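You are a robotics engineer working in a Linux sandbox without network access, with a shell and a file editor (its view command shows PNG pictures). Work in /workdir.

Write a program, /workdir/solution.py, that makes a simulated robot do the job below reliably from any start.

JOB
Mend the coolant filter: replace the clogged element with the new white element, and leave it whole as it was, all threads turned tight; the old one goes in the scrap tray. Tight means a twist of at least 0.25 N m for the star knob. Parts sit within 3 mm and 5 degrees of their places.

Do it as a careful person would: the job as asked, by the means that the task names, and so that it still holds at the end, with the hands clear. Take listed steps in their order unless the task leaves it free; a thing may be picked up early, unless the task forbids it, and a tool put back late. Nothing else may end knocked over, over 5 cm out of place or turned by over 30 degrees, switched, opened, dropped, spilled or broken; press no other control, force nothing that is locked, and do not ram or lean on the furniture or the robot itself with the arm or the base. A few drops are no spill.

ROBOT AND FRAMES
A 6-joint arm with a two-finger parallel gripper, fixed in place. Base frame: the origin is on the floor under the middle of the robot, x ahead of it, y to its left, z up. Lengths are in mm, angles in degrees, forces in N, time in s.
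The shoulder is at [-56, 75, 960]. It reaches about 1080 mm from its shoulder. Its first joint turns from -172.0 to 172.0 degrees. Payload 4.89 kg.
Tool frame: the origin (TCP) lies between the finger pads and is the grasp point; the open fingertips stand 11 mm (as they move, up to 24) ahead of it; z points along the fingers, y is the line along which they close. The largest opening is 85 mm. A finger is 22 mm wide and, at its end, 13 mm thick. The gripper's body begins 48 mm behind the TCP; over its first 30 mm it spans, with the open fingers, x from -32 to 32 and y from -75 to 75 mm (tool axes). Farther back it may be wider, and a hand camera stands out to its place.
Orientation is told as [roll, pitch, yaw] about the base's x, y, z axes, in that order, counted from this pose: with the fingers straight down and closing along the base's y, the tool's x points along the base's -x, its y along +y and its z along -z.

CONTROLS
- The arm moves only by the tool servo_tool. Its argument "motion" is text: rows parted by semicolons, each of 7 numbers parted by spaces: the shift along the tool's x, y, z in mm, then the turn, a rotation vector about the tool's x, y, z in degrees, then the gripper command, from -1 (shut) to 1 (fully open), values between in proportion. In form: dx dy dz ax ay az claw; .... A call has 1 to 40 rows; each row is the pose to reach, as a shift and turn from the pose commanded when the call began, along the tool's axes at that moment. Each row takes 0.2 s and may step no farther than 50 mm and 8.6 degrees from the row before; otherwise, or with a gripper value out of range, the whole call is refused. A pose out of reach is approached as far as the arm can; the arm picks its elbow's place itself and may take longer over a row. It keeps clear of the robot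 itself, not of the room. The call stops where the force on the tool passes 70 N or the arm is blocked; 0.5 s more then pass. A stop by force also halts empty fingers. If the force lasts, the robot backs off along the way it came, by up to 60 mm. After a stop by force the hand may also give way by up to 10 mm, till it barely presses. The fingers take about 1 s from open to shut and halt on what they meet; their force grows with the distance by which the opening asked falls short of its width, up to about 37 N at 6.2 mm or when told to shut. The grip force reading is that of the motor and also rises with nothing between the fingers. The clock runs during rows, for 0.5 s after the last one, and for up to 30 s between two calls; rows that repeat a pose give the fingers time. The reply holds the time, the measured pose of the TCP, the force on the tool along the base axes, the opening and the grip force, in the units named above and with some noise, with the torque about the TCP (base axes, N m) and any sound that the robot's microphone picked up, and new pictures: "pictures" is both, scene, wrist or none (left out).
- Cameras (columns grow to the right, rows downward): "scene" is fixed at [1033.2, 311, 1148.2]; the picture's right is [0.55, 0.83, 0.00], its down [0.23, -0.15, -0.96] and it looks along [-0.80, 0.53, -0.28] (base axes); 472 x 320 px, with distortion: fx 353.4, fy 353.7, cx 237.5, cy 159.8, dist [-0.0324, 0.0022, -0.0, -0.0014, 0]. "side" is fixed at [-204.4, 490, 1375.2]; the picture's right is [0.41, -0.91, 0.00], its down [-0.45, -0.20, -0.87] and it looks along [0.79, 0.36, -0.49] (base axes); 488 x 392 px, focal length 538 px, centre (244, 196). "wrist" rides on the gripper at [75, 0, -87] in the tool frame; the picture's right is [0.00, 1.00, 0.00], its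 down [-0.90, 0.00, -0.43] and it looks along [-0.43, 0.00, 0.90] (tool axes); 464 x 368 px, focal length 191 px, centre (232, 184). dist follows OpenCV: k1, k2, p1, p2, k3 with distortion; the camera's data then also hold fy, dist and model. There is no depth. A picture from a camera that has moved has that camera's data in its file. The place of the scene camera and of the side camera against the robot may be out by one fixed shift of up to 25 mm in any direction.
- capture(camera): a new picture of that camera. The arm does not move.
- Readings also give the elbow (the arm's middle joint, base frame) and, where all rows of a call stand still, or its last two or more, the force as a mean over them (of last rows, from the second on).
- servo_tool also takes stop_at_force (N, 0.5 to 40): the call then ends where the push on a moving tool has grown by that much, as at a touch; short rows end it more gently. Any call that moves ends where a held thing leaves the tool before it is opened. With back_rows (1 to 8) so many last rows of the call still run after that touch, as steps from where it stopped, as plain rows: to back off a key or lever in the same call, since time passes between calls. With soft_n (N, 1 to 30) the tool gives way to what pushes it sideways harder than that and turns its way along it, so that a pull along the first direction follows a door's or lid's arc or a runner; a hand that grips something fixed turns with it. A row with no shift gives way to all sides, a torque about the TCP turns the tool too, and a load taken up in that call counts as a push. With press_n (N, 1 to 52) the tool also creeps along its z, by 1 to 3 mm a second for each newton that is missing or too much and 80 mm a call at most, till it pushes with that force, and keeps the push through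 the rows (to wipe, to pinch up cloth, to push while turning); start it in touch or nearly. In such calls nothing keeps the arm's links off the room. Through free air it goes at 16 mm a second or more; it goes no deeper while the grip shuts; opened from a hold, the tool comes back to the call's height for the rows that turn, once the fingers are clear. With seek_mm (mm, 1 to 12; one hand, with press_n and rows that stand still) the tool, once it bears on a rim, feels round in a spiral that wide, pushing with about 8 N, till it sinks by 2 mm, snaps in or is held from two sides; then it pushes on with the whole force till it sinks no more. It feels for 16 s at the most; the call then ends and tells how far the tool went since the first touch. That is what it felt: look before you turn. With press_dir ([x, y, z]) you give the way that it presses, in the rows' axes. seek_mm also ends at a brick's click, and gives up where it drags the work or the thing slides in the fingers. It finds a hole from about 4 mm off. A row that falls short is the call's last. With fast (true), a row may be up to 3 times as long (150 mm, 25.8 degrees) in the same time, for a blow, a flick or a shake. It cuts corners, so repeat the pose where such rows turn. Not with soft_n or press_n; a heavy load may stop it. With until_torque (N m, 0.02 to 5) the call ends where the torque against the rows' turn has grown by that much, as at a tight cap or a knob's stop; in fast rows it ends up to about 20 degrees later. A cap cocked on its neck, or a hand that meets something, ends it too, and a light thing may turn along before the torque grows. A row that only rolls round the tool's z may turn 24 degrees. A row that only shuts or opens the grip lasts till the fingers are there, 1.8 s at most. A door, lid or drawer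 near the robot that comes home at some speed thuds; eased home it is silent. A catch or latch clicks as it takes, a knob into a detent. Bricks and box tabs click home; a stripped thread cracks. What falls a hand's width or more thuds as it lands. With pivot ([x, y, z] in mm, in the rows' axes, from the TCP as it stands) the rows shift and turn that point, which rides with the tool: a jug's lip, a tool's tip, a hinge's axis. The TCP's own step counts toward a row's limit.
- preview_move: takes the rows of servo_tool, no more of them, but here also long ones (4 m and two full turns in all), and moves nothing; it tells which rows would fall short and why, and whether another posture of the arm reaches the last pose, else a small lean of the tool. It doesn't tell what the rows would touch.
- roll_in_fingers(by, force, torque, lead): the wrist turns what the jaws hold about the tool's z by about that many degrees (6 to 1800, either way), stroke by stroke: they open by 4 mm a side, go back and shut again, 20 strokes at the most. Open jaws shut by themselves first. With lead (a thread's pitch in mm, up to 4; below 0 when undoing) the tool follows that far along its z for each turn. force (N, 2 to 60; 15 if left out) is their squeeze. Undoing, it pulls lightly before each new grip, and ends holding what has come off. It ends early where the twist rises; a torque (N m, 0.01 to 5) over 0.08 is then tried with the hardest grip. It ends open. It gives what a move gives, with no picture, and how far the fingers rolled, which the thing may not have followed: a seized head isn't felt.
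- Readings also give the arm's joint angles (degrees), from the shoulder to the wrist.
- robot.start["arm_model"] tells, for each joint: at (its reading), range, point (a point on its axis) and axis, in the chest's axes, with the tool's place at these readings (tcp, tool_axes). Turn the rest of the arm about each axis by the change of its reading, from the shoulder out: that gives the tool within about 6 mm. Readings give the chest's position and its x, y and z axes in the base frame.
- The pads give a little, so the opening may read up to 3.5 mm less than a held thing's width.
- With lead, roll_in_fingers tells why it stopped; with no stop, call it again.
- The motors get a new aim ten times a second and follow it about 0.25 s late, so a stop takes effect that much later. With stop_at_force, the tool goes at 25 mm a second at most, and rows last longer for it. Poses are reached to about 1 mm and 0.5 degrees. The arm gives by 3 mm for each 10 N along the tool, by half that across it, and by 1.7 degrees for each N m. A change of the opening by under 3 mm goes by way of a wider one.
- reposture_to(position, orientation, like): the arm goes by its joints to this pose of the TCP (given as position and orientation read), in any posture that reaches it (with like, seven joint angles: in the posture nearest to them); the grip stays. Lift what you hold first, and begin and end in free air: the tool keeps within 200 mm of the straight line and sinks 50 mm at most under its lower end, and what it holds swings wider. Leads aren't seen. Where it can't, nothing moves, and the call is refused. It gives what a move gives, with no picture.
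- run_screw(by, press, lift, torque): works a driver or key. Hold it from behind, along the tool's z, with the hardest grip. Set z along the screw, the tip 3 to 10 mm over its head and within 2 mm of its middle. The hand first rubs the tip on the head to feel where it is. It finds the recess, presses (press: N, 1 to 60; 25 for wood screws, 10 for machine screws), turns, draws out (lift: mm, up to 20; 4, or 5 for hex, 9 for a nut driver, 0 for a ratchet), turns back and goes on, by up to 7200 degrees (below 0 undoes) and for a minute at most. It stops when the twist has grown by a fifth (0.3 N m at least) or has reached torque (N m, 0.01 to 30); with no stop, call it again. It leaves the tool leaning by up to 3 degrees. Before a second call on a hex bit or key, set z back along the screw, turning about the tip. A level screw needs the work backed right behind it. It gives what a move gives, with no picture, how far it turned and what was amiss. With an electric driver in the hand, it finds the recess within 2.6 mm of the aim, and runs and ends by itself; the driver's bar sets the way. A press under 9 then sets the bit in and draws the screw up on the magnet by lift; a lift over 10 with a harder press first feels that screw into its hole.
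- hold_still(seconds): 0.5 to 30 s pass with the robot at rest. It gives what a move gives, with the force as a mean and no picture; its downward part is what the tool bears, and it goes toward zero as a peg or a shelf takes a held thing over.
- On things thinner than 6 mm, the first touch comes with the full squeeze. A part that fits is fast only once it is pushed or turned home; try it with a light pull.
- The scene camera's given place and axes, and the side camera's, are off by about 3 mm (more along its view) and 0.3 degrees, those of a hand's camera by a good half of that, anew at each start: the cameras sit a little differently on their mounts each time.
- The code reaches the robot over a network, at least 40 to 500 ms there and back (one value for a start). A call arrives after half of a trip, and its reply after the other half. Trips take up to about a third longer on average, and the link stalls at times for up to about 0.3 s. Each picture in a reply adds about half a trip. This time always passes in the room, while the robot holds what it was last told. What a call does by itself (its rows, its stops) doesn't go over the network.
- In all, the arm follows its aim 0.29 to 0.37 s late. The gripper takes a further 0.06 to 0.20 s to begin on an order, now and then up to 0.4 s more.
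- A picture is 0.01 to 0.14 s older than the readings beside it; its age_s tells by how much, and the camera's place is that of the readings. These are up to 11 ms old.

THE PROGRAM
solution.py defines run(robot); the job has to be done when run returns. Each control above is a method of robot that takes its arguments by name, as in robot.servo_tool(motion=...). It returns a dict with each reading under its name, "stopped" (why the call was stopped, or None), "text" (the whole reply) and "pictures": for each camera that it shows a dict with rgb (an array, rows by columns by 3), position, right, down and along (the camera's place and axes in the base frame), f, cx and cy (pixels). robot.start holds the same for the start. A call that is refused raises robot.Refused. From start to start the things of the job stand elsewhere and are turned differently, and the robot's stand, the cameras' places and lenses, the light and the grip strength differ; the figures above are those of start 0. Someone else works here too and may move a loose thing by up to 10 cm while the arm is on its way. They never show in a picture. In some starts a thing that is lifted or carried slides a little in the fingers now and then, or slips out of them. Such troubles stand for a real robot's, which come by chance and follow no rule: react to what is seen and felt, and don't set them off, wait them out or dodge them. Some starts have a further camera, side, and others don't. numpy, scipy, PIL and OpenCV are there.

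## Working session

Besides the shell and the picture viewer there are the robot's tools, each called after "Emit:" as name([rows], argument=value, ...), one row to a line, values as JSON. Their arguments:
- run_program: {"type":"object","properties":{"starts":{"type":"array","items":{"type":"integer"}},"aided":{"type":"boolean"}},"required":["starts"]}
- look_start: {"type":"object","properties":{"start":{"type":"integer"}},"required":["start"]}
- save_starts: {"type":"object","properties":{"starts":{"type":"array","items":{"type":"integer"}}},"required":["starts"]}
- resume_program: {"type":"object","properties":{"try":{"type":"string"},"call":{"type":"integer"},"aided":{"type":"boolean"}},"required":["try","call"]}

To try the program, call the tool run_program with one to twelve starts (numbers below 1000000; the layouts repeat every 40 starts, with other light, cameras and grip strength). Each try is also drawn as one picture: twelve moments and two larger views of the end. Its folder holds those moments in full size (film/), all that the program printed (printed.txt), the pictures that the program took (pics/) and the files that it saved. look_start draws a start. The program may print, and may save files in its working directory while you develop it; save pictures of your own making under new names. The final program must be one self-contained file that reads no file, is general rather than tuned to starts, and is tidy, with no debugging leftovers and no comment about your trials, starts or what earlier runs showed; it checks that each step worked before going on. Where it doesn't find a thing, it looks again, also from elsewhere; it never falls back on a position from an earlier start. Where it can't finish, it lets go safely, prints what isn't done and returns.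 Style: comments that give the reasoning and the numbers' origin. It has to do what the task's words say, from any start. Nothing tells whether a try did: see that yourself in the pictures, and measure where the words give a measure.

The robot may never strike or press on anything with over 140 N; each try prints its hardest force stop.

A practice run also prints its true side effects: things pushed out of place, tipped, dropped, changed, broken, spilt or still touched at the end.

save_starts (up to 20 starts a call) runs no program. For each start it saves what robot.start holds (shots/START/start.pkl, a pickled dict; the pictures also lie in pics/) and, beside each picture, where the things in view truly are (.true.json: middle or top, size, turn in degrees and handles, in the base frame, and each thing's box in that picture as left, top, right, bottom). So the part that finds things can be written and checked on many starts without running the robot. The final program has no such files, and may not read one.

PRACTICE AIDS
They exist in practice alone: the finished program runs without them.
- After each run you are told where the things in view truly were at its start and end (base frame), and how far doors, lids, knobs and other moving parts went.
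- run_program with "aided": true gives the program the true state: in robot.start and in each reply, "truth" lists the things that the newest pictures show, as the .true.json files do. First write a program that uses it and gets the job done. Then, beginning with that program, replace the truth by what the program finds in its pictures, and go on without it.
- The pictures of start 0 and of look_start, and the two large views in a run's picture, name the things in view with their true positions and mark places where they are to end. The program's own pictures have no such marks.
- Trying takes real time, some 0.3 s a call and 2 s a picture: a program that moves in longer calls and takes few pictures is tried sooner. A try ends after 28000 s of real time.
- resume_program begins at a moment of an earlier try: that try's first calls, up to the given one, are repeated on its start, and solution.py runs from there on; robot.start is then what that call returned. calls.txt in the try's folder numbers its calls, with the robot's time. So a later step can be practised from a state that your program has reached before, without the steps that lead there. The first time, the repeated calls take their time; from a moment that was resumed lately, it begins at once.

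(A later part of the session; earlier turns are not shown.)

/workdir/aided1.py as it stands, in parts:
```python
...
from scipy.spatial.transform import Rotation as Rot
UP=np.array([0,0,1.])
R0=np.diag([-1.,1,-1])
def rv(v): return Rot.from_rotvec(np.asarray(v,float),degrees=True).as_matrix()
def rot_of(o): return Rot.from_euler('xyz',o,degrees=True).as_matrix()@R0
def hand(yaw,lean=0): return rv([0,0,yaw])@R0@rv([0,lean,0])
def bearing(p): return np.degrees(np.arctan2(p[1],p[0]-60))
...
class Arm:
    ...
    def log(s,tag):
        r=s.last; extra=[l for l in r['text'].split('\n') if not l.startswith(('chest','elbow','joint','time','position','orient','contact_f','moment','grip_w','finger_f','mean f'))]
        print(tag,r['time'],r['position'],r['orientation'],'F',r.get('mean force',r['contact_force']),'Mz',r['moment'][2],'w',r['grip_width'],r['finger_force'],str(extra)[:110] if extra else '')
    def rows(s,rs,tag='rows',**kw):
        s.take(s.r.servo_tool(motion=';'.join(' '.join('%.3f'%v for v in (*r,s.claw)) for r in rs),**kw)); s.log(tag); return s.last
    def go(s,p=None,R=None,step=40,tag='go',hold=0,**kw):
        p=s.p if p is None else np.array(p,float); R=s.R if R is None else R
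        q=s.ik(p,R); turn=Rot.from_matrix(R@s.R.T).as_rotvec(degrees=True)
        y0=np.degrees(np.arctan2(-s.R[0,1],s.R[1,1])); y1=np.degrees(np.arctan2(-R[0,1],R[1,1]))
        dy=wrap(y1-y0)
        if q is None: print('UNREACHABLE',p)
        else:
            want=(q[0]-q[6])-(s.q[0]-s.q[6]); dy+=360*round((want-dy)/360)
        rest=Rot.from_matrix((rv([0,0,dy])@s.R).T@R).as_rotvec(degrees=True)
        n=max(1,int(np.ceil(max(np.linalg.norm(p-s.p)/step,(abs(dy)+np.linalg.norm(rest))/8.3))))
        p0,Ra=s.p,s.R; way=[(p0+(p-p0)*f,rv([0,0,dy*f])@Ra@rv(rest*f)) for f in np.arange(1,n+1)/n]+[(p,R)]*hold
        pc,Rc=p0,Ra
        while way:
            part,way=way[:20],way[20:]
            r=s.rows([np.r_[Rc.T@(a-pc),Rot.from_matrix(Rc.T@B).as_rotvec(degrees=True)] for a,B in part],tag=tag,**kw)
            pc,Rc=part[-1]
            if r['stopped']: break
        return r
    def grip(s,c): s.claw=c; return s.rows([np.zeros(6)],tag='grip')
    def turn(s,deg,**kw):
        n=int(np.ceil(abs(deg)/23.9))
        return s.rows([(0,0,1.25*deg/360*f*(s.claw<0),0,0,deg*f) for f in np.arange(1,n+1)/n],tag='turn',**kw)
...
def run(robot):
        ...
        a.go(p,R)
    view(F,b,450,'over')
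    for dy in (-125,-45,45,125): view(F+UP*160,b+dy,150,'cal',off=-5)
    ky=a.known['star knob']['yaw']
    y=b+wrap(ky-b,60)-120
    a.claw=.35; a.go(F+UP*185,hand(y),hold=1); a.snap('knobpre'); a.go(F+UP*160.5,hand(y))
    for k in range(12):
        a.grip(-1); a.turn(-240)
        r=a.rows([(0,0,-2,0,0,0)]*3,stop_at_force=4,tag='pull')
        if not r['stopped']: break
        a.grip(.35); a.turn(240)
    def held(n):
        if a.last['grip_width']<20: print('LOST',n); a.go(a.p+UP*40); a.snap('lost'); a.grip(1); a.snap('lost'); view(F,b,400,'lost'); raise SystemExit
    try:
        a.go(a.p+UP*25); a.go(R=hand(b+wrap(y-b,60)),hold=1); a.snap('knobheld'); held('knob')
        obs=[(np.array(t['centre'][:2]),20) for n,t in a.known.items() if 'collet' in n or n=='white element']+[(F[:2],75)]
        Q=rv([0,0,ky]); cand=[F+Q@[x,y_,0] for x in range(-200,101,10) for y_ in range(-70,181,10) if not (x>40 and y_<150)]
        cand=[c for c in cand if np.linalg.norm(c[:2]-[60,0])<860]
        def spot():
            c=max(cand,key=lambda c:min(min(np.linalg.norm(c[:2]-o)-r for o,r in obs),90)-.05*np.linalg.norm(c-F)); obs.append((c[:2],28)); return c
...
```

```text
turn 38.1 [831.4, 293.4, 901.2] [-0.2, 0.0, -105.4] F [0.6, -0.1, -0.6] Mz 0.01 w 57.3 0.0 
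grip 40.3 [831.1, 293.8, 901.5] [-0.4, 0.0, -105.3] F [-2.27, 0.64, 0.2] Mz -0.03 w 38.1 35.2 
turn 43.3 [830.7, 293.4, 902.0] [-0.3, 0.0, 134.9] F [-0.1, 2.5, 2.2] Mz -0.04 w 37.4 35.3 
pull 44.8 [830.7, 293.4, 902.0] [-0.3, 0.0, 134.8] F [-1.61, -0.5, -2.15] Mz 0.06 w 37.4 34.6 
go 45.8 [830.6, 293.7, 907.4] [0.9, -0.5, 134.8] F [5.3, 1.6, -41.5] Mz -0.02 w 38.0 35.8 
go 49.8 [831.7, 293.9, 913.9] [-0.1, -0.3, 14.9] F [-4.2, -1.1, -38.7] Mz 0.07 w 38.0 35.6 
SNAP knobheld [('white e', [868.0, 391.0, 776.0], 0), ('filter ', [831.0, 294.0, 827.0], 0), ('star kn', [831.0, 294.0, 888.0], 0), ('scrap t', [958.0, 180.0, 755.0], 0)]
go 51.8 [790.2, 313.1, 943.3] [0.3, -2.9, 16.4] F [-0.9, 1.4, 1.8] Mz 0.01 w 0.1 1.9 ['stopped in row 4: the held thing left the tool; the commanded pose is now the measured one']
LOST knob
go 52.8 [789.4, 311.8, 978.4] [0.3, -2.4, 16.3] F [-0.3, 0.8, -0.2] Mz -0.01 w 0.1 26.4 
SNAP lost [('white e', [868.0, 391.0, 776.0], 0), ('filter ', [831.0, 294.0, 827.0], 0), ('star kn', [831.0, 294.0, 888.0], 0), ('scrap t', [958.0, 180.0, 755.0], 0)]
grip 55.1 [789.4, 312.0, 978.0] [0.3, -2.4, 16.3] F [0.02, 0.05, -0.21] Mz 0.0 w 85.2 0.0 
SNAP lost [('white e', [868.0, 391.0, 776.0], 0), ('filter ', [831.0, 294.0, 827.0], 0), ('star kn', [831.0, 294.0, 888.0], 0), ('scrap t', [958.0, 180.0, 755.0], 0)]
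go 56.8 [802.3, 281.1, 1038.7] [0.1, 0.1, 21.0] F [-0.2, -0.1, -0.5] Mz 0.02 w 85.2 0.0 
SNAP lost [('white e', [868.0, 391.0, 776.0], 0), ('filter ', [831.0, 294.0, 827.0], 0), ('star kn', [831.0, 294.0, 888.0], 0), ('scrap t', [958.0, 180.0, 755.0], 0)]

start 38: the program ran to its end; ended at 74 s after 44 calls; force stops 1, the hardest at 70 N; side effects: none; picture: runs/011_start38/film.png
truly, at the start (base frame, mm): white element middle [104.0, 642.0, 776.0], turned 0.0 degrees; filter canister middle [330.0, 595.0, 827.0], turned 0.0 degrees; star knob middle [330.0, 595.0, 887.0], turned 0.0 degrees; filter scrap tray top [500.0, 605.0, 744.0], turned 0.0 degrees; red-ringed collet middle [175.0, 735.0, 760.0], turned -2.0 degrees; black air tube middle [40.0, 607.0, 743.0]; black tube plug middle [59.0, 741.0, 747.0], turned 0.0 degrees; green air tube middle [-32.0, 612.0, 743.0]; black tube plug middle [21.0, 741.0, 747.0], turned 0.0 degrees; green tube plug middle [-13.0, 741.0, 747.0], turned 0.0 degrees; scrap tray middle [500.0, 605.0, 755.0], turned 0.0 degrees; yellow-ringed collet middle [415.0, 795.0, 760.0], turned -2.0 degrees
truly, at the end (base frame, mm): white element middle [104.0, 642.0, 776.0], turned 0.0 degrees; filter canister middle [330.0, 595.0, 827.0], turned 0.0 degrees; star knob middle [330.0, 595.0, 890.0], turned 54.0 degrees; filter scrap tray top [500.0, 605.0, 744.0], turned 0.0 degrees; scrap tray middle [500.0, 605.0, 755.0], turned 0.0 degrees; red-ringed collet middle [175.0, 735.0, 760.0], turned -2.0 degrees; yellow-ringed collet middle [415.0, 795.0, 760.0], turned -2.0 degrees; black air tube middle [40.0, 607.0, 743.0]; filter leaflet middle [360.0, 935.0, 873.0], turned -1.0 degrees; black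 tube plug middle [59.0, 741.0, 747.0], turned 0.0 degrees
07 w 37.9 29.5 
pull 51.2 [330.3, 594.9, 903.1] [-0.1, 0.1, -179.5] F [2.67, 1.1, -2.06] Mz 0.04 w 37.9 29.5 ["stopped in row 3: the force on the tool changed by as much as was asked; the commanded pose now lies on the 
grip 52.6 [330.3, 594.9, 903.1] [-0.1, 0.1, -179.5] F [0.1, 0.26, -0.02] Mz 0.0 w 57.6 0.0 
turn 55.5 [330.2, 595.0, 904.1] [0.1, -0.1, -59.7] F [0.2, -0.3, 0.7] Mz 0.03 w 57.6 0.0 
grip 57.0 [329.7, 595.6, 904.1] [0.1, -0.1, -59.6] F [1.0, 1.36, -0.15] Mz 0.03 w 38.0 29.9 
turn 59.9 [331.1, 595.1, 905.0] [0.1, 0.0, -179.6] F [3.4, -3.5, 4.6] Mz -0.04 w 38.0 29.8 
pull 61.2 [331.1, 595.1, 905.0] [0.1, 0.0, -179.5] F [2.14, -1.8, 0.66] Mz -0.03 w 38.0 30.0 
go 62.2 [330.2, 595.1, 909.3] [0.6, -0.2, -179.5] F [8.6, 11.5, -46.3] Mz 0.01 w 38.0 30.1 
go 66.1 [330.1, 594.9, 909.6] [0.5, -0.2, 60.3] F [4.3, 11.8, -44.4] Mz 0.06 w 38.0 29.5 
SNAP knobheld [('white e', [104.0, 642.0, 776.0], 0), ('filter ', [330.0, 595.0, 827.0], 0), ('star kn', [330.0, 595.0, 890.0], 0), ('scrap t', [500.0, 605.0, 755.0], 0)]
go 67.7 [324.9, 586.5, 916.4] [-0.9, -1.2, 60.1] F [5.6, 2.8, -1.6] Mz -0.03 w 38.0 29.9 ['stops so far: 1, the hardest at 70 N', 'stopped in row 3: the force on the tool passed its limit at 70 N (th
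go 68.9 [282.7, 569.9, 883.2] [-1.2, -1.9, 59.9] F [-0.4, 0.5, 0.7] Mz -0.01 w 0.1 24.5 ['stops so far: 1, the hardest at 70 N', 'stopped in row 4: the held thing left the tool; the commanded pose i
SNAP knoblow [('white e', [104.0, 642.0, 776.0], 0), ('filter ', [330.0, 595.0, 827.0], 0), ('star kn', [330.0, 595.0, 890.0], 0), ('scrap t', [500.0, 605.0, 755.0], 0)]
LOST knob
go 70.0 [283.5, 571.3, 926.4] [-1.3, -2.0, 59.9] F [0.7, 1.1, 0.4] Mz 0.01 w 0.1 24.2 ['stops so far: 1, the hardest at 70 N']
SNAP lost [('white e', [104.0, 642.0, 776.0], 0), ('filter ', [330.0, 595.0, 827.0], 0), ('star kn', [330.0, 595.0, 890.0], 0), ('scrap t', [500.0, 605.0, 755.0], 0)]
grip 72.0 [283.5, 571.3, 926.2] [-1.3, -1.9, 59.9] F [0.06, 0.04, -0.04] Mz 0.0 w 85.2 0.1 ['stops so far: 1, the hardest at 70 N']
SNAP lost [('white e', [104.0, 642.0, 776.0], 0), ('filter ', [330.0, 595.0, 827.0], 0), ('star kn', [330.0, 595.0, 890.0], 0), ('scrap t', [500.0, 605.0, 755.0], 0)]
go 73.7 [319.8, 567.0, 1039.0] [0.4, -0.1, 65.5] F [0.2, -1.0, 0.6] Mz 0.0 w 85.2 0.1 ['stops so far: 1, the hardest at 70 N']
SNAP lost [('white e', [104.0, 642.0, 776.0], 0), ('filter ', [330.0, 595.0, 827.0], 0), ('star kn', [330.0, 595.0, 890.0], 0), ('scrap t', [500.0, 605.0, 755.0], 0)]

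start 24: the program ran to its end; ended at 46 s after 29 calls; force stops 2, the hardest at 70 N; side effects: none; picture: runs/011_start24/film.png
truly, at the start (base frame, mm): white element middle [487.0, 567.0, 776.0], turned 24.0 degrees; filter canister middle [430.0, 645.0, 827.0], turned 0.0 degrees; star knob middle [430.0, 645.0, 887.0], turned 0.0 degrees; filter scrap tray top [600.0, 655.0, 744.0], turned 0.0 degrees
truly, at the end (base frame, mm): white element middle [487.0, 567.0, 776.0], turned 24.0 degrees; filter canister middle [430.0, 645.0, 827.0], turned -5.0 degrees; star knob middle [430.0, 645.0, 887.0], turned 23.0 degrees; filter scrap tray top [600.0, 655.0, 744.0], turned 0.0 degrees; scrap tray middle [600.0, 655.0, 755.0], turned 0.0 degrees; red-ringed collet middle [275.0, 785.0, 760.0], turned -2.0 degrees; yellow-ringed collet middle [515.0, 845.0, 760.0], turned -2.0 degrees; black air tube middle [140.0, 657.0, 743.0]; filter leaflet middle [441.0, 986.0, 873.0], turned 0.0 degrees; black tube plug middle [159.0, 791.0, 747.0], turned 0.0 degrees; black tube plug middle [121.0, 791.0, 747.0], turned 0.0 degrees
, 21.6] F [-0.1, 0.2, 0.0] Mz 0.02 w 57.2 0.0 
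go 25.0 [430.4, 645.6, 924.9] [-0.2, -0.1, -60.1] F [-0.3, 0.0, -0.3] Mz 0.02 w 57.2 0.0 
SNAP knobpre [('white e', [487.0, 567.0, 776.0], 0), ('filter ', [430.0, 645.0, 827.0], 0), ('star kn', [430.0, 645.0, 887.0], 0), ('scrap t', [600.0, 655.0, 755.0], 0)]
go 26.1 [430.3, 644.6, 900.8] [-0.2, -0.1, -60.0] F [-0.6, 0.3, 0.2] Mz -0.01 w 57.2 0.0 
grip 28.4 [430.1, 644.6, 900.8] [-0.3, -0.1, -60.0] F [-1.89, -0.77, 0.28] Mz -0.02 w 37.4 32.5 
turn 31.4 [429.5, 645.1, 901.7] [-0.2, -0.1, 179.8] F [0.5, -1.4, 2.8] Mz -0.03 w 37.4 32.9 
pull 32.7 [429.5, 645.1, 901.7] [-0.2, -0.1, 179.8] F [0.21, -0.54, -1.94] Mz 0.06 w 37.4 32.2 
go 33.7 [429.0, 645.0, 906.6] [0.6, -0.3, -180.0] F [4.1, 7.5, -44.2] Mz -0.05 w 37.9 32.5 
go 37.7 [430.6, 646.0, 906.8] [0.2, -0.3, 60.3] F [8.8, 11.9, -44.1] Mz 0.06 w 37.9 33.2 
SNAP knobheld [('white e', [487.0, 567.0, 776.0], 0), ('filter ', [430.0, 645.0, 827.0], 0), ('star kn', [430.0, 645.0, 887.0], 0), ('scrap t', [600.0, 655.0, 755.0], 0)]
go 39.2 [428.9, 643.9, 909.7] [-0.4, -1.0, 60.1] F [4.4, 3.2, -4.2] Mz 0.02 w 37.9 33.4 ['stops so far: 1, the hardest at 70 N', 'stopped in row 2: the force on the tool passed its limit at 70 N (th
go 40.7 [405.8, 623.9, 897.6] [-1.6, -2.9, 59.1] F [-0.8, -3.2, 1.0] Mz -0.05 w 4.9 2.4 ['stops so far: 2, the hardest at 70 N', 'stopped in row 4: the force on the tool passed its limit at 70 N (th
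SNAP knoblow [('white e', [487.0, 567.0, 776.0], 0), ('filter ', [430.0, 645.0, 827.0], 0), ('star kn', [430.0, 645.0, 887.0], 0), ('scrap t', [600.0, 655.0, 755.0], 0)]
LOST knob
go 42.0 [406.6, 625.6, 935.8] [-1.3, -2.9, 59.2] F [-0.7, 0.6, -0.5] Mz -0.04 w 0.0 26.7 ['stops so far: 2, the hardest at 70 N']
SNAP lost [('white e', [487.0, 567.0, 776.0], 0), ('filter ', [430.0, 645.0, 827.0], 0), ('star kn', [430.0, 645.0, 887.0], 0), ('scrap t', [600.0, 655.0, 755.0], 0)]
grip 44.3 [406.4, 625.7, 935.6] [-1.2, -2.8, 59.2] F [0.07, 0.2, 0.08] Mz 0.0 w 85.1 0.0 ['stops so far: 2, the hardest at 70 N']
SNAP lost [('white e', [487.0, 567.0, 776.0], 0), ('filter ', [430.0, 645.0, 827.0], 0), ('star kn', [430.0, 645.0, 887.0], 0), ('scrap t', [600.0, 655.0, 755.0], 0)]
go 46.0 [414.4, 618.6, 1038.8] [0.1, 0.1, 60.1] F [0.5, 0.3, 0.0] Mz 0.0 w 85.1 0.0 ['stops so far: 2, the hardest at 70 N']
SNAP lost [('white e', [487.0, 567.0, 776.0], 0), ('filter ', [430.0, 645.0, 827.0], 0), ('star kn', [430.0, 645.0, 887.0], 0), ('scrap t', [600.0, 655.0, 755.0], 0)]
```

```bash
cd /workdir; grep -c . runs/011*/printed.txt; grep -e LOST -e MOVED -e UNREACH -e seek runs/011*/printed.txt | cut -c1-250
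```

```text
runs/011_start0/printed.txt:35
runs/011_start13/printed.txt:28
runs/011_start16/printed.txt:35
runs/011_start18/printed.txt:30
runs/011_start23/printed.txt:30
runs/011_start24/printed.txt:30
runs/011_start26/printed.txt:30
runs/011_start3/printed.txt:45
runs/011_start34/printed.txt:33
runs/011_start38/printed.txt:45
runs/011_start5/printed.txt:30
runs/011_start7/printed.txt:30
runs/011_start0/printed.txt:LOST knob
runs/011_start13/printed.txt:LOST knob
runs/011_start16/printed.txt:LOST knob
runs/011_start18/printed.txt:LOST knob
runs/011_start23/printed.txt:LOST knob
runs/011_start24/printed.txt:LOST knob
runs/011_start26/printed.txt:LOST knob
runs/011_start3/printed.txt:LOST can
runs/011_start34/printed.txt:LOST knob
runs/011_start38/printed.txt:LOST knob
runs/011_start5/printed.txt:LOST knob
runs/011_start7/printed.txt:LOST knob
```

```bash
cd /workdir; python3 - <<'E'
s=open('aided1.py').read()
s=s.replace("UP=np.array([0,0,1.])","""UP=np.array([0,0,1.])
LOG=[]
def print(*a):
    with open('log.txt','a') as f: f.write(' '.join(map(str,a))+'\\n')""")
s=s.replace("""        r=a.rows([(0,0,-2,0,0,0)]*3,stop_at_force=4,tag='pull')
        if not r['stopped']: break
        a.grip(.35); a.turn(240)
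""","""        z=a.p[2]
        if k>5:
            r=a.rows([(0,0,-1.5*i,0,0,0) for i in range(1,7)],stop_at_force=5,tag='pull')
            if not r['stopped'] and a.p[2]>z+6: break
        a.grip(.35); a.turn(240)
""")
s=s.replace("""            if r['stopped']: break
        return r
    def grip""","""            if r['stopped']:
                if 'passed its limit' in r['stopped']: print('ABORT'); raise SystemExit
                break
        return r
    def grip""")
s=s.replace("s.log(tag); return s.last","s.log(tag); return s.last")
s=s.replace("str(extra)[:110]","str(extra)[:200]")
open('aided1.py','w').write(s)
E
cp aided1.py solution.py
```

```text
(no output)
```

Emit:
run_program(starts=[0,3,5,7,13,16,18,23,26,34,38,24], aided=true)

```text
start 0: the program ran to its end; ended at 354 s after 187 calls; force stops 0; side effects: none; picture: runs/012_start0/film.png
truly, at the start (base frame, mm): white element middle [422.0, 880.0, 776.0], turned 51.0 degrees; filter canister middle [380.0, 745.0, 827.0], turned 0.0 degrees; star knob middle [380.0, 745.0, 887.0], turned 0.0 degrees; filter scrap tray top [550.0, 755.0, 744.0], turned 0.0 degrees
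truly, at the end (base frame, mm): white element middle [380.0, 746.0, 822.0], turned 65.0 degrees; filter canister middle [381.0, 745.0, 827.0], turned -45.0 degrees; star knob middle [380.0, 745.0, 887.0], turned -151.0 degrees; clogged element middle [550.0, 757.0, 780.0], turned -12.0 degrees; filter scrap tray top [550.0, 756.0, 744.0], turned 0.0 degrees; scrap tray middle [550.0, 756.0, 755.0], turned 0.0 degrees; red-ringed collet middle [225.0, 885.0, 760.0], turned -2.0 degrees; yellow-ringed collet middle [465.0, 945.0, 760.0], turned -2.0 degrees; black air tube middle [90.0, 757.0, 743.0]; black tube plug middle [109.0, 891.0, 747.0], turned 0.0 degrees; filter leaflet middle [422.0, 1114.0, 873.0], turned -3.0 degrees; black tube plug middle [71.0, 891.0, 747.0], turned 0.0 degrees; green air tube middle [18.0, 762.0, 743.0]; green tube plug middle [37.0, 891.0, 747.0], turned 0.0 degrees

start 3: the program ran to its end; ended at 348 s after 185 calls; force stops 0; side effects: none; picture: runs/012_start3/film.png
truly, at the start (base frame, mm): white element middle [629.0, -242.0, 776.0], turned -113.0 degrees; filter canister middle [695.0, -380.0, 827.0], turned -90.0 degrees; star knob middle [695.0, -380.0, 887.0], turned -90.0 degrees; filter scrap tray top [705.0, -550.0, 744.0], turned -90.0 degrees
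truly, at the end (base frame, mm): white element middle [694.0, -380.0, 822.0], turned 109.0 degrees; filter canister middle [695.0, -380.0, 827.0], turned -89.0 degrees; star knob middle [695.0, -380.0, 887.0], turned 111.0 degrees; clogged element middle [705.0, -552.0, 780.0], turned -100.0 degrees; filter scrap tray top [705.0, -550.0, 744.0], turned -90.0 degrees; scrap tray middle [705.0, -550.0, 755.0], turned -90.0 degrees; red-ringed collet middle [835.0, -225.0, 760.0], turned -92.0 degrees; yellow-ringed collet middle [895.0, -465.0, 760.0], turned -92.0 degrees; black air tube middle [707.0, -90.0, 743.0]; filter leaflet middle [1041.0, -435.0, 873.0], turned -94.0 degrees; black tube plug middle [841.0, -109.0, 747.0], turned -90.0 degrees; black tube plug middle [841.0, -71.0, 747.0], turned -90.0 degrees; green air tube middle [712.0, -18.0, 743.0]; green tube plug middle [841.0, -37.0, 747.0], turned -90.0 degrees

start 5: the program ran to its end; ended at 328 s after 185 calls; force stops 0; side effects: none; picture: runs/012_start5/film.png
truly, at the start (base frame, mm): white element middle [652.0, 137.0, 776.0], turned 2.0 degrees; filter canister middle [725.0, 188.0, 827.0], turned -45.0 degrees; star knob middle [725.0, 188.0, 887.0], turned -45.0 degrees; filter scrap tray top [852.0, 74.0, 744.0], turned -45.0 degrees; green air tube middle [481.0, 455.0, 743.0]; green tube plug middle [559.0, 560.0, 747.0], turned -45.0 degrees; black air tube middle [528.0, 401.0, 743.0]; green tube plug middle [585.0, 533.0, 747.0], turned -45.0 degrees; black tube plug middle [609.0, 509.0, 747.0], turned -45.0 degrees; black tube plug middle [636.0, 482.0, 747.0], turned -45.0 degrees
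truly, at the end (base frame, mm): white element middle [726.0, 188.0, 822.0], turned 17.0 degrees; filter canister middle [725.0, 188.0, 827.0], turned 0.0 degrees; star knob middle [725.0, 188.0, 887.0], turned 158.0 degrees; clogged element middle [852.0, 74.0, 780.0], turned -56.0 degrees; filter scrap tray top [852.0, 74.0, 744.0], turned -45.0 degrees; scrap tray middle [852.0, 74.0, 755.0], turned -45.0 degrees; red-ringed collet middle [714.0, 396.0, 760.0], turned -47.0 degrees; yellow-ringed collet middle [926.0, 269.0, 760.0], turned -47.0 degrees; black air tube middle [528.0, 401.0, 743.0]; black tube plug middle [636.0, 482.0, 747.0], turned -45.0 degrees; black tube plug middle [609.0, 509.0, 747.0], turned -45.0 degrees; filter leaflet middle [1050.0, 404.0, 873.0], turned -48.0 degrees; green air tube middle [481.0, 455.0, 743.0]; green tube plug middle [585.0, 533.0, 747.0], turned -45.0 degrees

start 7: the program ran to its end; ended at 319 s after 180 calls; force stops 0; side effects: none; picture: runs/012_start7/film.png
truly, at the start (base frame, mm): white element middle [271.0, -620.0, 776.0], turned -175.0 degrees; filter canister middle [223.0, -760.0, 827.0], turned -135.0 degrees; star knob middle [223.0, -760.0, 887.0], turned -135.0 degrees; filter scrap tray top [110.0, -887.0, 744.0], turned -135.0 degrees; green air tube middle [491.0, -516.0, 743.0]; black air tube middle [436.0, -563.0, 743.0]
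truly, at the end (base frame, mm): white element middle [222.0, -761.0, 822.0], turned 154.0 degrees; filter canister middle [222.0, -761.0, 827.0], turned -135.0 degrees; star knob middle [223.0, -760.0, 887.0], turned 65.0 degrees; clogged element middle [110.0, -886.0, 780.0], turned -143.0 degrees; filter scrap tray top [110.0, -888.0, 744.0], turned -135.0 degrees; scrap tray middle [110.0, -888.0, 755.0], turned -135.0 degrees; red-ringed collet middle [431.0, -750.0, 760.0], turned -137.0 degrees; yellow-ringed collet middle [304.0, -962.0, 760.0], turned -137.0 degrees; black air tube middle [436.0, -563.0, 743.0]; black tube plug middle [518.0, -672.0, 747.0], turned -135.0 degrees; filter leaflet middle [517.0, -976.0, 873.0], turned -134.0 degrees; black tube plug middle [544.0, -645.0, 747.0], turned -135.0 degrees; green air tube middle [491.0, -516.0, 743.0]; green tube plug middle [568.0, -621.0, 747.0], turned -135.0 degrees

start 13: the program ran to its end; ended at 312 s after 180 calls; force stops 0; side effects: none; picture: runs/012_start13/film.png
truly, at the start (base frame, mm): white element middle [387.0, 609.0, 776.0], turned -45.0 degrees; filter canister middle [380.0, 695.0, 827.0], turned 0.0 degrees; star knob middle [380.0, 695.0, 887.0], turned 0.0 degrees; filter scrap tray top [550.0, 705.0, 744.0], turned 0.0 degrees
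truly, at the end (base frame, mm): white element middle [380.0, 694.0, 822.0], turned -45.0 degrees; filter canister middle [380.0, 695.0, 827.0], turned 0.0 degrees; star knob middle [380.0, 695.0, 887.0], turned -153.0 degrees; clogged element middle [551.0, 707.0, 780.0], turned -10.0 degrees; filter scrap tray top [551.0, 705.0, 744.0], turned 0.0 degrees; scrap tray middle [551.0, 705.0, 755.0], turned 0.0 degrees; red-ringed collet middle [225.0, 835.0, 760.0], turned -2.0 degrees; yellow-ringed collet middle [465.0, 895.0, 760.0], turned -2.0 degrees; black air tube middle [90.0, 707.0, 743.0]; black tube plug middle [109.0, 841.0, 747.0], turned 0.0 degrees; filter leaflet middle [391.0, 1069.0, 873.0], turned 0.0 degrees; black tube plug middle [71.0, 841.0, 747.0], turned 0.0 degrees; green air tube middle [18.0, 712.0, 743.0]; green tube plug middle [37.0, 841.0, 747.0], turned 0.0 degrees

start 16: the program ran to its end; ended at 383 s after 180 calls; force stops 0; side effects: none; picture: runs/012_start16/film.png
truly, at the start (base frame, mm): white element middle [845.0, 71.0, 776.0], turned 102.0 degrees; filter canister middle [866.0, 187.0, 827.0], turned -45.0 degrees; star knob middle [866.0, 187.0, 887.0], turned -45.0 degrees; filter scrap tray top [993.0, 74.0, 744.0], turned -45.0 degrees; green air tube middle [622.0, 455.0, 743.0]; black air tube middle [669.0, 401.0, 743.0]
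truly, at the end (base frame, mm): white element middle [866.0, 187.0, 822.0], turned 72.0 degrees; filter canister middle [866.0, 187.0, 827.0], turned -45.0 degrees; star knob middle [866.0, 187.0, 887.0], turned 139.0 degrees; clogged element middle [994.0, 74.0, 780.0], turned -54.0 degrees; filter scrap tray top [994.0, 75.0, 744.0], turned -45.0 degrees; scrap tray middle [994.0, 75.0, 755.0], turned -45.0 degrees; red-ringed collet middle [856.0, 396.0, 760.0], turned -47.0 degrees; yellow-ringed collet middle [1068.0, 269.0, 760.0], turned -47.0 degrees; black air tube middle [669.0, 401.0, 743.0]; black tube plug middle [778.0, 482.0, 747.0], turned -45.0 degrees; filter leaflet middle [1124.0, 448.0, 873.0], turned -38.0 degrees; black tube plug middle [751.0, 509.0, 747.0], turned -45.0 degrees; green air tube middle [622.0, 455.0, 743.0]; green tube plug middle [727.0, 533.0, 747.0], turned -45.0 degrees

start 18: the program ran to its end; ended at 310 s after 182 calls; force stops 0; side effects: none; picture: runs/012_start18/film.png
truly, at the start (base frame, mm): white element middle [480.0, 597.0, 776.0], turned -110.0 degrees; filter canister middle [530.0, 695.0, 827.0], turned 0.0 degrees; star knob middle [530.0, 695.0, 887.0], turned 0.0 degrees; filter scrap tray top [700.0, 705.0, 744.0], turned 0.0 degrees
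truly, at the end (base frame, mm): white element middle [530.0, 696.0, 822.0], turned -79.0 degrees; filter canister middle [531.0, 695.0, 827.0], turned -10.0 degrees; star knob middle [530.0, 695.0, 887.0], turned -163.0 degrees; clogged element middle [703.0, 707.0, 780.0], turned -8.0 degrees; filter scrap tray top [701.0, 705.0, 744.0], turned 0.0 degrees; scrap tray middle [701.0, 705.0, 755.0], turned 0.0 degrees; red-ringed collet middle [375.0, 835.0, 760.0], turned -2.0 degrees; yellow-ringed collet middle [615.0, 895.0, 760.0], turned -2.0 degrees; black air tube middle [240.0, 707.0, 743.0]; black tube plug middle [259.0, 841.0, 747.0], turned 0.0 degrees; filter leaflet middle [508.0, 1075.0, 873.0], turned -5.0 degrees; black tube plug middle [221.0, 841.0, 747.0], turned 0.0 degrees; green air tube middle [168.0, 712.0, 743.0]; green tube plug middle [187.0, 841.0, 747.0], turned 0.0 degrees

start 23: the program ran to its end; ended at 161 s after 75 calls; force stops 0; side effects: none; picture: runs/012_start23/film.png
truly, at the start (base frame, mm): white element middle [713.0, -596.0, 776.0], turned -75.0 degrees; filter canister middle [645.0, -530.0, 827.0], turned -90.0 degrees; star knob middle [645.0, -530.0, 887.0], turned -90.0 degrees; filter scrap tray top [655.0, -700.0, 744.0], turned -90.0 degrees; black air tube middle [657.0, -240.0, 743.0]
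truly, at the end (base frame, mm): white element middle [713.0, -596.0, 776.0], turned -75.0 degrees; filter canister middle [644.0, -531.0, 827.0], turned -90.0 degrees; star knob middle [575.0, -380.0, 753.0], turned 153.0 degrees; filter scrap tray top [655.0, -700.0, 744.0], turned -90.0 degrees; red-ringed collet middle [785.0, -375.0, 760.0], turned -92.0 degrees; scrap tray middle [655.0, -700.0, 755.0], turned -90.0 degrees; yellow-ringed collet middle [845.0, -615.0, 760.0], turned -92.0 degrees; black air tube middle [657.0, -240.0, 743.0]; black tube plug middle [791.0, -259.0, 747.0], turned -90.0 degrees; black tube plug middle [791.0, -221.0, 747.0], turned -90.0 degrees

start 26: the program ran to its end; ended at 350 s after 180 calls; force stops 0; side effects: none; picture: runs/012_start26/film.png
truly, at the start (base frame, mm): white element middle [392.0, 784.0, 776.0], turned 91.0 degrees; filter canister middle [380.0, 695.0, 827.0], turned 0.0 degrees; star knob middle [380.0, 695.0, 887.0], turned 0.0 degrees; filter scrap tray top [550.0, 705.0, 744.0], turned 0.0 degrees; brass valve middle [734.0, -25.0, 872.0], turned -130.0 degrees; brass valve lever middle [722.0, -40.0, 873.0], turned to 0.0 degrees (shut 0.0, open 90.0)
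truly, at the end (base frame, mm): white element middle [380.0, 696.0, 822.0], turned 121.0 degrees; filter canister middle [380.0, 696.0, 827.0], turned 0.0 degrees; star knob middle [380.0, 695.0, 887.0], turned -153.0 degrees; clogged element middle [550.0, 704.0, 780.0], turned -10.0 degrees; filter scrap tray top [550.0, 705.0, 744.0], turned 0.0 degrees; scrap tray middle [550.0, 705.0, 755.0], turned 0.0 degrees; red-ringed collet middle [225.0, 835.0, 760.0], turned -2.0 degrees; yellow-ringed collet middle [465.0, 895.0, 760.0], turned -2.0 degrees; black air tube middle [90.0, 707.0, 743.0]; black tube plug middle [109.0, 841.0, 747.0], turned 0.0 degrees; filter leaflet middle [326.0, 1064.0, 873.0], turned -11.0 degrees; black tube plug middle [71.0, 841.0, 747.0], turned 0.0 degrees; green air tube middle [18.0, 712.0, 743.0]; green tube plug middle [37.0, 841.0, 747.0], turned 0.0 degrees
truly, parts that move: brass valve lever turns from 0 (shut) to 90 (open) degrees: 0 at the start, 0 to 0 on the way, 0 at the end

start 34: the program ran to its end; ended at 332 s after 180 calls; force stops 0; side effects: none; picture: runs/012_start34/film.png
truly, at the start (base frame, mm): white element middle [868.0, 391.0, 776.0], turned 75.0 degrees; filter canister middle [831.0, 294.0, 827.0], turned -45.0 degrees; star knob middle [831.0, 294.0, 887.0], turned -45.0 degrees; filter scrap tray top [958.0, 180.0, 744.0], turned -45.0 degrees
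truly, at the end (base frame, mm): white element middle [830.0, 294.0, 822.0], turned 75.0 degrees; filter canister middle [830.0, 294.0, 827.0], turned -46.0 degrees; star knob middle [831.0, 294.0, 887.0], turned 162.0 degrees; clogged element middle [957.0, 180.0, 780.0], turned -55.0 degrees; filter scrap tray top [959.0, 181.0, 744.0], turned -45.0 degrees; scrap tray middle [959.0, 181.0, 755.0], turned -45.0 degrees; red-ringed collet middle [820.0, 502.0, 760.0], turned -47.0 degrees; yellow-ringed collet middle [1032.0, 375.0, 760.0], turned -47.0 degrees; black air tube middle [634.0, 507.0, 743.0]; black tube plug middle [742.0, 588.0, 747.0], turned -45.0 degrees; black tube plug middle [715.0, 615.0, 747.0], turned -45.0 degrees; filter leaflet middle [1144.0, 516.0, 873.0], turned -59.0 degrees; green air tube middle [587.0, 561.0, 743.0]; green tube plug middle [691.0, 639.0, 747.0], turned -45.0 degrees

start 38: the program ran to its end; ended at 325 s after 184 calls; force stops 0; side effects: none; picture: runs/012_start38/film.png
truly, at the start (base frame, mm): white element middle [104.0, 642.0, 776.0], turned 0.0 degrees; filter canister middle [330.0, 595.0, 827.0], turned 0.0 degrees; star knob middle [330.0, 595.0, 887.0], turned 0.0 degrees; filter scrap tray top [500.0, 605.0, 744.0], turned 0.0 degrees; red-ringed collet middle [175.0, 735.0, 760.0], turned -2.0 degrees; black air tube middle [40.0, 607.0, 743.0]; black tube plug middle [59.0, 741.0, 747.0], turned 0.0 degrees; green air tube middle [-32.0, 612.0, 743.0]; black tube plug middle [21.0, 741.0, 747.0], turned 0.0 degrees; green tube plug middle [-13.0, 741.0, 747.0], turned 0.0 degrees; scrap tray middle [500.0, 605.0, 755.0], turned 0.0 degrees; yellow-ringed collet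 middle [415.0, 795.0, 760.0], turned -2.0 degrees
truly, at the end (base frame, mm): white element middle [330.0, 596.0, 822.0], turned -1.0 degrees; filter canister middle [331.0, 595.0, 827.0], turned 0.0 degrees; star knob middle [330.0, 595.0, 887.0], turned -153.0 degrees; clogged element middle [499.0, 607.0, 780.0], turned -12.0 degrees; filter scrap tray top [500.0, 605.0, 744.0], turned 0.0 degrees; scrap tray middle [500.0, 605.0, 755.0], turned 0.0 degrees; red-ringed collet middle [175.0, 735.0, 760.0], turned -2.0 degrees; yellow-ringed collet middle [415.0, 795.0, 760.0], turned -2.0 degrees; filter leaflet middle [360.0, 935.0, 873.0], turned -1.0 degrees; black air tube middle [40.0, 607.0, 743.0]; black tube plug middle [59.0, 741.0, 747.0], turned 0.0 degrees; black tube plug middle [21.0, 741.0, 747.0], turned 0.0 degrees; green air tube middle [-32.0, 612.0, 743.0]; green tube plug middle [-13.0, 741.0, 747.0], turned 0.0 degrees

start 24: the program ran to its end; ended at 321 s after 180 calls; force stops 0; side effects: none; picture: runs/012_start24/film.png
truly, at the start (base frame, mm): white element middle [487.0, 567.0, 776.0], turned 24.0 degrees; filter canister middle [430.0, 645.0, 827.0], turned 0.0 degrees; star knob middle [430.0, 645.0, 887.0], turned 0.0 degrees; filter scrap tray top [600.0, 655.0, 744.0], turned 0.0 degrees
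truly, at the end (base frame, mm): white element middle [431.0, 644.0, 822.0], turned -6.0 degrees; filter canister middle [430.0, 646.0, 827.0], turned -1.0 degrees; star knob middle [430.0, 645.0, 887.0], turned -158.0 degrees; clogged element middle [600.0, 655.0, 780.0], turned -10.0 degrees; filter scrap tray top [600.0, 655.0, 744.0], turned 0.0 degrees; scrap tray middle [600.0, 655.0, 755.0], turned 0.0 degrees; red-ringed collet middle [275.0, 785.0, 760.0], turned -2.0 degrees; yellow-ringed collet middle [515.0, 845.0, 760.0], turned -2.0 degrees; filter leaflet middle [441.0, 986.0, 873.0], turned 0.0 degrees; black air tube middle [140.0, 657.0, 743.0]; black tube plug middle [159.0, 791.0, 747.0], turned 0.0 degrees; black tube plug middle [121.0, 791.0, 747.0], turned 0.0 degrees; green air tube middle [68.0, 662.0, 743.0]; green tube plug middle [87.0, 791.0, 747.0], turned 0.0 degrees
```

```bash
cd /workdir; grep -e LOST -e MOVED -e UNREACH -e seek -e ABORT -e "left the" -e ^roll -e sound runs/012*/log.txt | cut -c5-250
```

```text
/012_start0/log.txt:seek 202.7 [381.0, 747.6, 844.3] [1.2, -13.6, 66.6] F [-0.18, -3.63, 1.34] Mz 0.0 w 40.0 36.2 ['the tool went since the first touch: [0.7, 0.1, -45.6]']
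/012_start0/log.txt:MOVED
/012_start0/log.txt:roll 352.6 [380.2, 745.0, 898.3] [0.1, 0.3, 149.9] F [-0.23, 0.11, -0.04] Mz 0.01 w 55.2 0.1 ['fingers rolled: 0.0', 'strokes: 2', 'stopped: the twist at the wrist rose to the torque asked for']
/012_start13/log.txt:roll 309.9 [379.9, 695.1, 898.7] [0.1, -0.1, 147.8] F [-0.11, 0.03, 0.1] Mz 0.06 w 55.7 0.1 ['fingers rolled: 0.0', 'strokes: 2', 'stopped: the twist at the wrist rose to the torque asked for']
/012_start16/log.txt:roll 379.9 [866.2, 188.1, 900.3] [0.2, 0.0, 80.6] F [0.09, -0.11, -0.04] Mz 0.0 w 55.6 0.1 ['fingers rolled: 0.0', 'strokes: 2', 'stopped: the twist at the wrist rose to the torque asked for']
/012_start18/log.txt:seek 202.9 [529.7, 695.5, 859.1] [-0.1, -0.2, 55.6] F [-0.09, 0.9, 4.81] Mz 0.0 w 55.5 39.9 ['the tool went since the first touch: [0.5, 2.2, -0.2]', 'stopped in row 3: it sank and bears again, or is held from two sides; the 
/012_start18/log.txt:roll 307.8 [529.0, 695.9, 897.0] [0.0, 0.0, 137.8] F [0.0, -0.01, -0.26] Mz 0.03 w 55.2 0.1 ['fingers rolled: 0.0', 'strokes: 2', 'stopped: the twist at the wrist rose to the torque asked for']
/012_start23/log.txt:go 153.0 [643.4, -529.7, 965.6] [-0.1, 0.0, -42.1] F [0.7, 0.4, -0.4] Mz -0.03 w 0.0 28.9 ['stopped in row 9: the held thing left the tool; the commanded pose is now the measured one']
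/012_start23/log.txt:LOST can
/012_start24/log.txt:roll 318.9 [430.7, 644.4, 898.4] [0.1, 0.0, 142.7] F [-0.05, 0.01, 0.02] Mz 0.02 w 55.7 0.2 ['fingers rolled: 0.0', 'strokes: 2', 'stopped: the twist at the wrist rose to the torque asked for']
/012_start26/log.txt:roll 347.0 [380.7, 694.8, 899.7] [0.3, -0.1, 148.0] F [-0.07, 0.04, 0.08] Mz -0.01 w 55.0 0.1 ['fingers rolled: 0.0', 'strokes: 2', 'stopped: the twist at the wrist rose to the torque asked for']
/012_start3/log.txt:MOVED
/012_start3/log.txt:roll 345.6 [696.2, -378.5, 898.8] [0.1, 0.1, 52.5] F [0.09, -0.16, -0.06] Mz 0.0 w 56.4 0.0 ['fingers rolled: 0.0', 'strokes: 2', 'stopped: the twist at the wrist rose to the torque asked for']
/012_start34/log.txt:roll 329.3 [831.0, 292.9, 900.1] [-0.2, 0.0, 103.2] F [-0.02, 0.01, 0.06] Mz -0.01 w 55.5 0.0 ['fingers rolled: 0.0', 'strokes: 2', 'stopped: the twist at the wrist rose to the torque asked for']
/012_start38/log.txt:seek 187.0 [329.1, 595.0, 848.6] [-0.2, -0.3, 65.4] F [-0.75, 3.93, 3.59] Mz 0.02 w 39.6 29.6 ['the tool went since the first touch: [-0.6, 2.6, 0.0]', 'stopped in row 3: it sank and bears again, or is held from two sides; th
/012_start38/log.txt:seek 213.6 [330.0, 592.8, 861.1] [0.1, -0.1, 65.9] F [-1.41, 1.15, 3.42] Mz 0.01 w 55.7 30.1 ['the tool went since the first touch: [-0.6, 0.1, -9.7]', 'stopped in row 3: it sank and bears again, or is held from two sides; th
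/012_start38/log.txt:roll 322.6 [330.5, 594.5, 898.0] [0.1, 0.3, 148.3] F [-0.1, 0.04, -0.13] Mz -0.01 w 56.3 0.0 ['fingers rolled: 0.0', 'strokes: 2', 'stopped: the twist at the wrist rose to the torque asked for']
/012_start5/log.txt:MOVED
/012_start5/log.txt:roll 326.6 [724.7, 187.1, 899.1] [0.2, 0.1, 98.6] F [0.0, 0.4, 0.02] Mz 0.0 w 55.3 0.1 ['fingers rolled: 0.0', 'strokes: 2', 'stopped: the twist at the wrist rose to the torque asked for']
/012_start7/log.txt:roll 317.2 [223.3, -760.1, 899.9] [0.4, -0.1, 6.1] F [0.22, 0.02, -0.07] Mz 0.02 w 55.7 0.1 ['fingers rolled: 0.0', 'strokes: 2', 'stopped: the twist at the wrist rose to the torque asked for']
```

```bash
cd /workdir; cat > an1.py <<'E'
import pickle,glob,numpy as np,sys,aided1 as A
N={'knob':'star knob','can':'filter canister','old':'clogged element','white':'white element'}
for d in sorted(glob.glob(sys.argv[1]+'*')):
    out=[]; prev={}
    for f in sorted(glob.glob(d+'/[0-9]*.pkl')):
        r=pickle.load(open(f,'rb')); n=f.split('/')[-1][3:-4]; s=r['state']; T={t['name']:t for t in r['truth']}
        for k,v in N.items():
            if n.startswith(k) and n[len(k):] in('held','low','grip','up','above','in','seat') and v in T:
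                o=A.rot_of(s['orientation']).T@(np.array(T[v]['centre'])-s['position'])
                out.append('%s(%d,%d|%d)'%(n,round(o[0]),round(o[2]),T[v]['tilt']))
        for v,t in T.items():
            if 'centre' in t:
                c=np.array(t['centre'])
                if v in prev and np.linalg.norm(c-prev[v])>6 and not any(n.startswith(k) and v==w and n[len(k):] not in('far','pre') for k,w in N.items()) and s['grip_width']>50: out.append('**%s %s moved %s**'%(n,v,c-prev[v]))
                prev[v]=c
    print(d[9:],' '.join(out))
E
python3 an1.py runs/012
```

```text
start0 **cal green tube plug moved [-38.   0.   0.]** knobheld(1,15|0) knoblow(0,14|0) canseat(-1,33|0) canheld(-1,33|0) **canheld green tube plug moved [38.  0.  0.]** canlow(-1,33|0) **canlow green tube plug moved [-38.   0.   0.]** oldheld(4,25|0) oldlow(4,25|0) **whitepre green tube plug moved [-38.   0.   0.]** whitegrip(7,21|0) whiteup(7,21|0) whiteabove(7,21|0) whitein(7,21|1) **canpre filter canister moved [ 62. -51.   0.]** cangrip(-1,31|0) canup(0,32|0) canabove(-1,31|0) **canabove green tube plug moved [38.  0.  0.]** canin(0,31|0) **canin green tube plug moved [-38.   0.   0.]** knobgrip(1,13|0) knobabove(1,13|0) knobin(1,13|0) **end green tube plug moved [38.  0.  0.]**
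start13 **cal green tube plug moved [-38.   0.   0.]** knobheld(1,16|0) knoblow(1,16|0) canseat(0,36|0) canheld(0,35|0) **canheld green tube plug moved [38.  0.  0.]** canlow(0,35|0) **canlow green tube plug moved [-38.   0.   0.]** oldheld(-2,27|0) oldlow(-2,27|0) whitegrip(1,24|0) whiteup(1,24|0) whiteabove(1,24|0) whitein(1,24|0) cangrip(-1,32|0) canup(-1,31|0) canabove(-1,32|0) **canabove green tube plug moved [38.  0.  0.]** canin(-1,32|0) **canin green tube plug moved [-38.   0.   0.]** knobgrip(0,13|0) knobabove(0,13|0) knobin(0,13|0) **end green tube plug moved [38.  0.  0.]**
start16 **cal green tube plug moved [-27.  27.   0.]** knobheld(1,14|0) knoblow(0,14|0) canseat(-1,35|0) canheld(-1,34|0) **canheld green tube plug moved [ 27. -27.   0.]** canlow(-1,34|0) **canlow green tube plug moved [-27.  27.   0.]** oldheld(5,25|0) oldlow(5,26|0) **whitepre black tube plug moved [ 27. -27.   0.]** whitegrip(-2,26|0) whiteup(-2,26|0) whiteabove(-2,26|0) whitein(-2,27|0) cangrip(3,34|0) canup(3,34|0) canabove(3,34|0) **canabove green tube plug moved [ 27. -27.   0.]** canin(3,34|0) **canin green tube plug moved [-27.  27.   0.]** knobgrip(0,15|0) knobabove(0,15|1) knobin(-1,13|1) **end green tube plug moved [ 27. -27.   0.]**
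start18 **cal green tube plug moved [-38.   0.   0.]** knobheld(-1,14|0) knoblow(0,13|0) canseat(-3,33|0) canheld(-4,33|0) **canheld green tube plug moved [38.  0.  0.]** canlow(-3,33|0) **canlow green tube plug moved [-38.   0.   0.]** oldheld(4,25|0) oldlow(4,24|0) **whitepre green tube plug moved [-38.   0.   0.]** whitegrip(0,25|0) whiteup(1,25|0) whiteabove(0,25|1) whitein(0,25|1) cangrip(-1,32|0) canup(-1,32|0) canabove(0,32|0) **canabove green tube plug moved [38.  0.  0.]** canin(0,32|0) **canin green tube plug moved [-38.   0.   0.]** knobgrip(1,12|0) knobabove(1,12|0) knobin(1,11|0) **end green tube plug moved [38.  0.  0.]**
start23 **cal green tube plug moved [ 0. 38.  0.]** knobheld(0,15|0) knoblow(0,14|0) canseat(1,34|0) canheld(-1,139|0)
start24 **cal green tube plug moved [-38.   0.   0.]** knobheld(1,14|0) knoblow(1,14|0) canseat(1,33|0) canheld(1,33|0) **canheld green tube plug moved [38.  0.  0.]** canlow(2,33|1) **canlow green tube plug moved [-38.   0.   0.]** oldheld(-1,25|0) oldlow(0,26|0) **whitefar black tube plug moved [38.  0.  0.]** **whitepre black tube plug moved [-38.   0.   0.]** whitegrip(1,25|0) whiteup(2,26|0) whiteabove(0,26|0) whitein(1,25|0) cangrip(-1,34|0) canup(-1,35|0) canabove(-1,34|0) **canabove green tube plug moved [38.  0.  0.]** canin(-1,34|0) **canin green tube plug moved [-38.   0.   0.]** knobgrip(-1,13|0) knobabove(0,13|0) knobin(-1,13|0) **end green tube plug moved [38.  0.  0.]**
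start26 **cal green tube plug moved [-38.   0.   0.]** knobheld(-1,15|1) knoblow(0,15|0) canseat(0,34|0) canheld(0,34|0) **canheld green tube plug moved [38.  0.  0.]** canlow(0,34|0) **canlow green tube plug moved [-38.   0.   0.]** oldheld(0,26|0) oldlow(1,26|0) **whitefar green tube plug moved [-38.   0.   0.]** whitegrip(1,27|0) whiteup(1,27|0) whiteabove(0,27|0) whitein(1,27|0) cangrip(0,33|0) canup(0,33|0) canabove(-1,34|0) **canabove green tube plug moved [38.  0.  0.]** canin(0,33|0) **canin green tube plug moved [-38.   0.   0.]** knobgrip(0,14|0) knobabove(-1,14|0) knobin(0,14|0) **end green tube plug moved [38.  0.  0.]**
start3 **cal green tube plug moved [ 0. 38.  0.]** knobheld(0,13|0) knoblow(-1,13|1) canseat(1,33|0) canheld(0,33|0) **canheld green tube plug moved [  0. -38.   0.]** canlow(0,33|0) **canlow green tube plug moved [ 0. 38.  0.]** oldheld(0,25|0) oldlow(0,25|0) **whitefar green tube plug moved [ 0. 38.  0.]** **whitepre white element moved [-39. -82.   0.]** **whitefar green tube plug moved [  0. -38.   0.]** **whitepre green tube plug moved [ 0. 38.  0.]** whitegrip(0,24|0) whiteup(0,25|0) whiteabove(0,24|1) whitein(0,25|0) cangrip(1,33|0) canup(1,32|0) canabove(0,33|0) **canabove green tube plug moved [  0. -38.   0.]** canin(0,33|0) **canin green tube plug moved [ 0. 38.  0.]** knobgrip(1,14|0) knobabove(0,14|0) knobin(1,13|0) **end green tube plug moved [  0. -38.   0.]**
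start34 **cal green tube plug moved [-26.  27.   0.]** knobheld(-1,17|0) knoblow(0,17|0) canseat(0,32|0) canheld(1,32|0) **canheld green tube plug moved [ 26. -27.   0.]** canlow(1,32|1) **canlow green tube plug moved [-26.  27.   0.]** oldheld(5,27|0) oldlow(5,27|0) **whitefar green tube plug moved [-26.  27.   0.]** whitegrip(5,24|0) whiteup(5,25|0) whiteabove(5,24|0) whitein(4,24|0) cangrip(-1,32|0) canup(-1,33|0) canabove(-1,32|0) **canabove green tube plug moved [ 26. -27.   0.]** canin(-1,32|0) **canin green tube plug moved [-26.  27.   0.]** knobgrip(0,15|0) knobabove(-1,15|0) knobin(0,15|0) **end green tube plug moved [ 26. -27.   0.]**
start38 **cal green tube plug moved [-38.   0.   0.]** knobheld(0,13|0) knoblow(0,13|0) canseat(0,34|0) canheld(0,34|1) **canheld green tube plug moved [38.  0.  0.]** canlow(1,34|0) **canlow green tube plug moved [-38.   0.   0.]** oldheld(0,24|0) oldlow(0,25|1) **whitefar green tube plug moved [-38.   0.   0.]** whitegrip(-1,27|0) whiteup(-1,27|0) whiteabove(-1,27|0) whitein(-1,27|0) cangrip(-1,34|0) canup(-1,33|0) canabove(-1,34|0) **canabove green tube plug moved [38.  0.  0.]** canin(-1,34|0) **canin green tube plug moved [-38.   0.   0.]** knobgrip(0,14|0) knobabove(0,14|1) knobin(0,13|0) **end green tube plug moved [38.  0.  0.]**
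start5 **cal green tube plug moved [-26.  27.   0.]** knobheld(0,16|0) knoblow(0,15|0) canseat(1,33|0) canheld(0,33|0) **canheld green tube plug moved [ 26. -27.   0.]** canlow(1,57|0) **canlow green tube plug moved [-26.  27.   0.]** oldheld(0,28|0) oldlow(1,28|1) **whitepre green tube plug moved [-26.  27.   0.]** whitegrip(0,24|0) whiteup(0,25|0) whiteabove(0,24|0) whitein(-1,24|0) **canpre filter canister moved [54. 10.  0.]** cangrip(-1,32|0) canup(-1,32|0) canabove(0,33|1) **canabove green tube plug moved [ 26. -27.   0.]** canin(-1,33|0) **canin green tube plug moved [-26.  27.   0.]** knobgrip(0,13|0) knobabove(0,13|0) knobin(0,13|0) **end green tube plug moved [ 26. -27.   0.]**
start7 **cal green tube plug moved [27. 27.  0.]** knobheld(0,15|0) knoblow(0,15|0) canseat(-3,34|0) canheld(-3,34|0) **canheld green tube plug moved [-27. -27.   0.]** canlow(-3,33|0) **canlow green tube plug moved [27. 27.  0.]** oldheld(5,24|0) oldlow(5,24|0) **whitefar green tube plug moved [27. 27.  0.]** whitegrip(0,25|0) whiteup(0,25|0) whiteabove(0,25|0) whitein(1,24|0) cangrip(1,33|0) canup(1,33|0) canabove(0,33|0) **canabove green tube plug moved [-27. -27.   0.]** canin(0,33|0) **canin green tube plug moved [27. 27.  0.]** knobgrip(0,14|0) knobabove(0,14|0) knobin(0,14|0) **end green tube plug moved [-27. -27.   0.]**
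```

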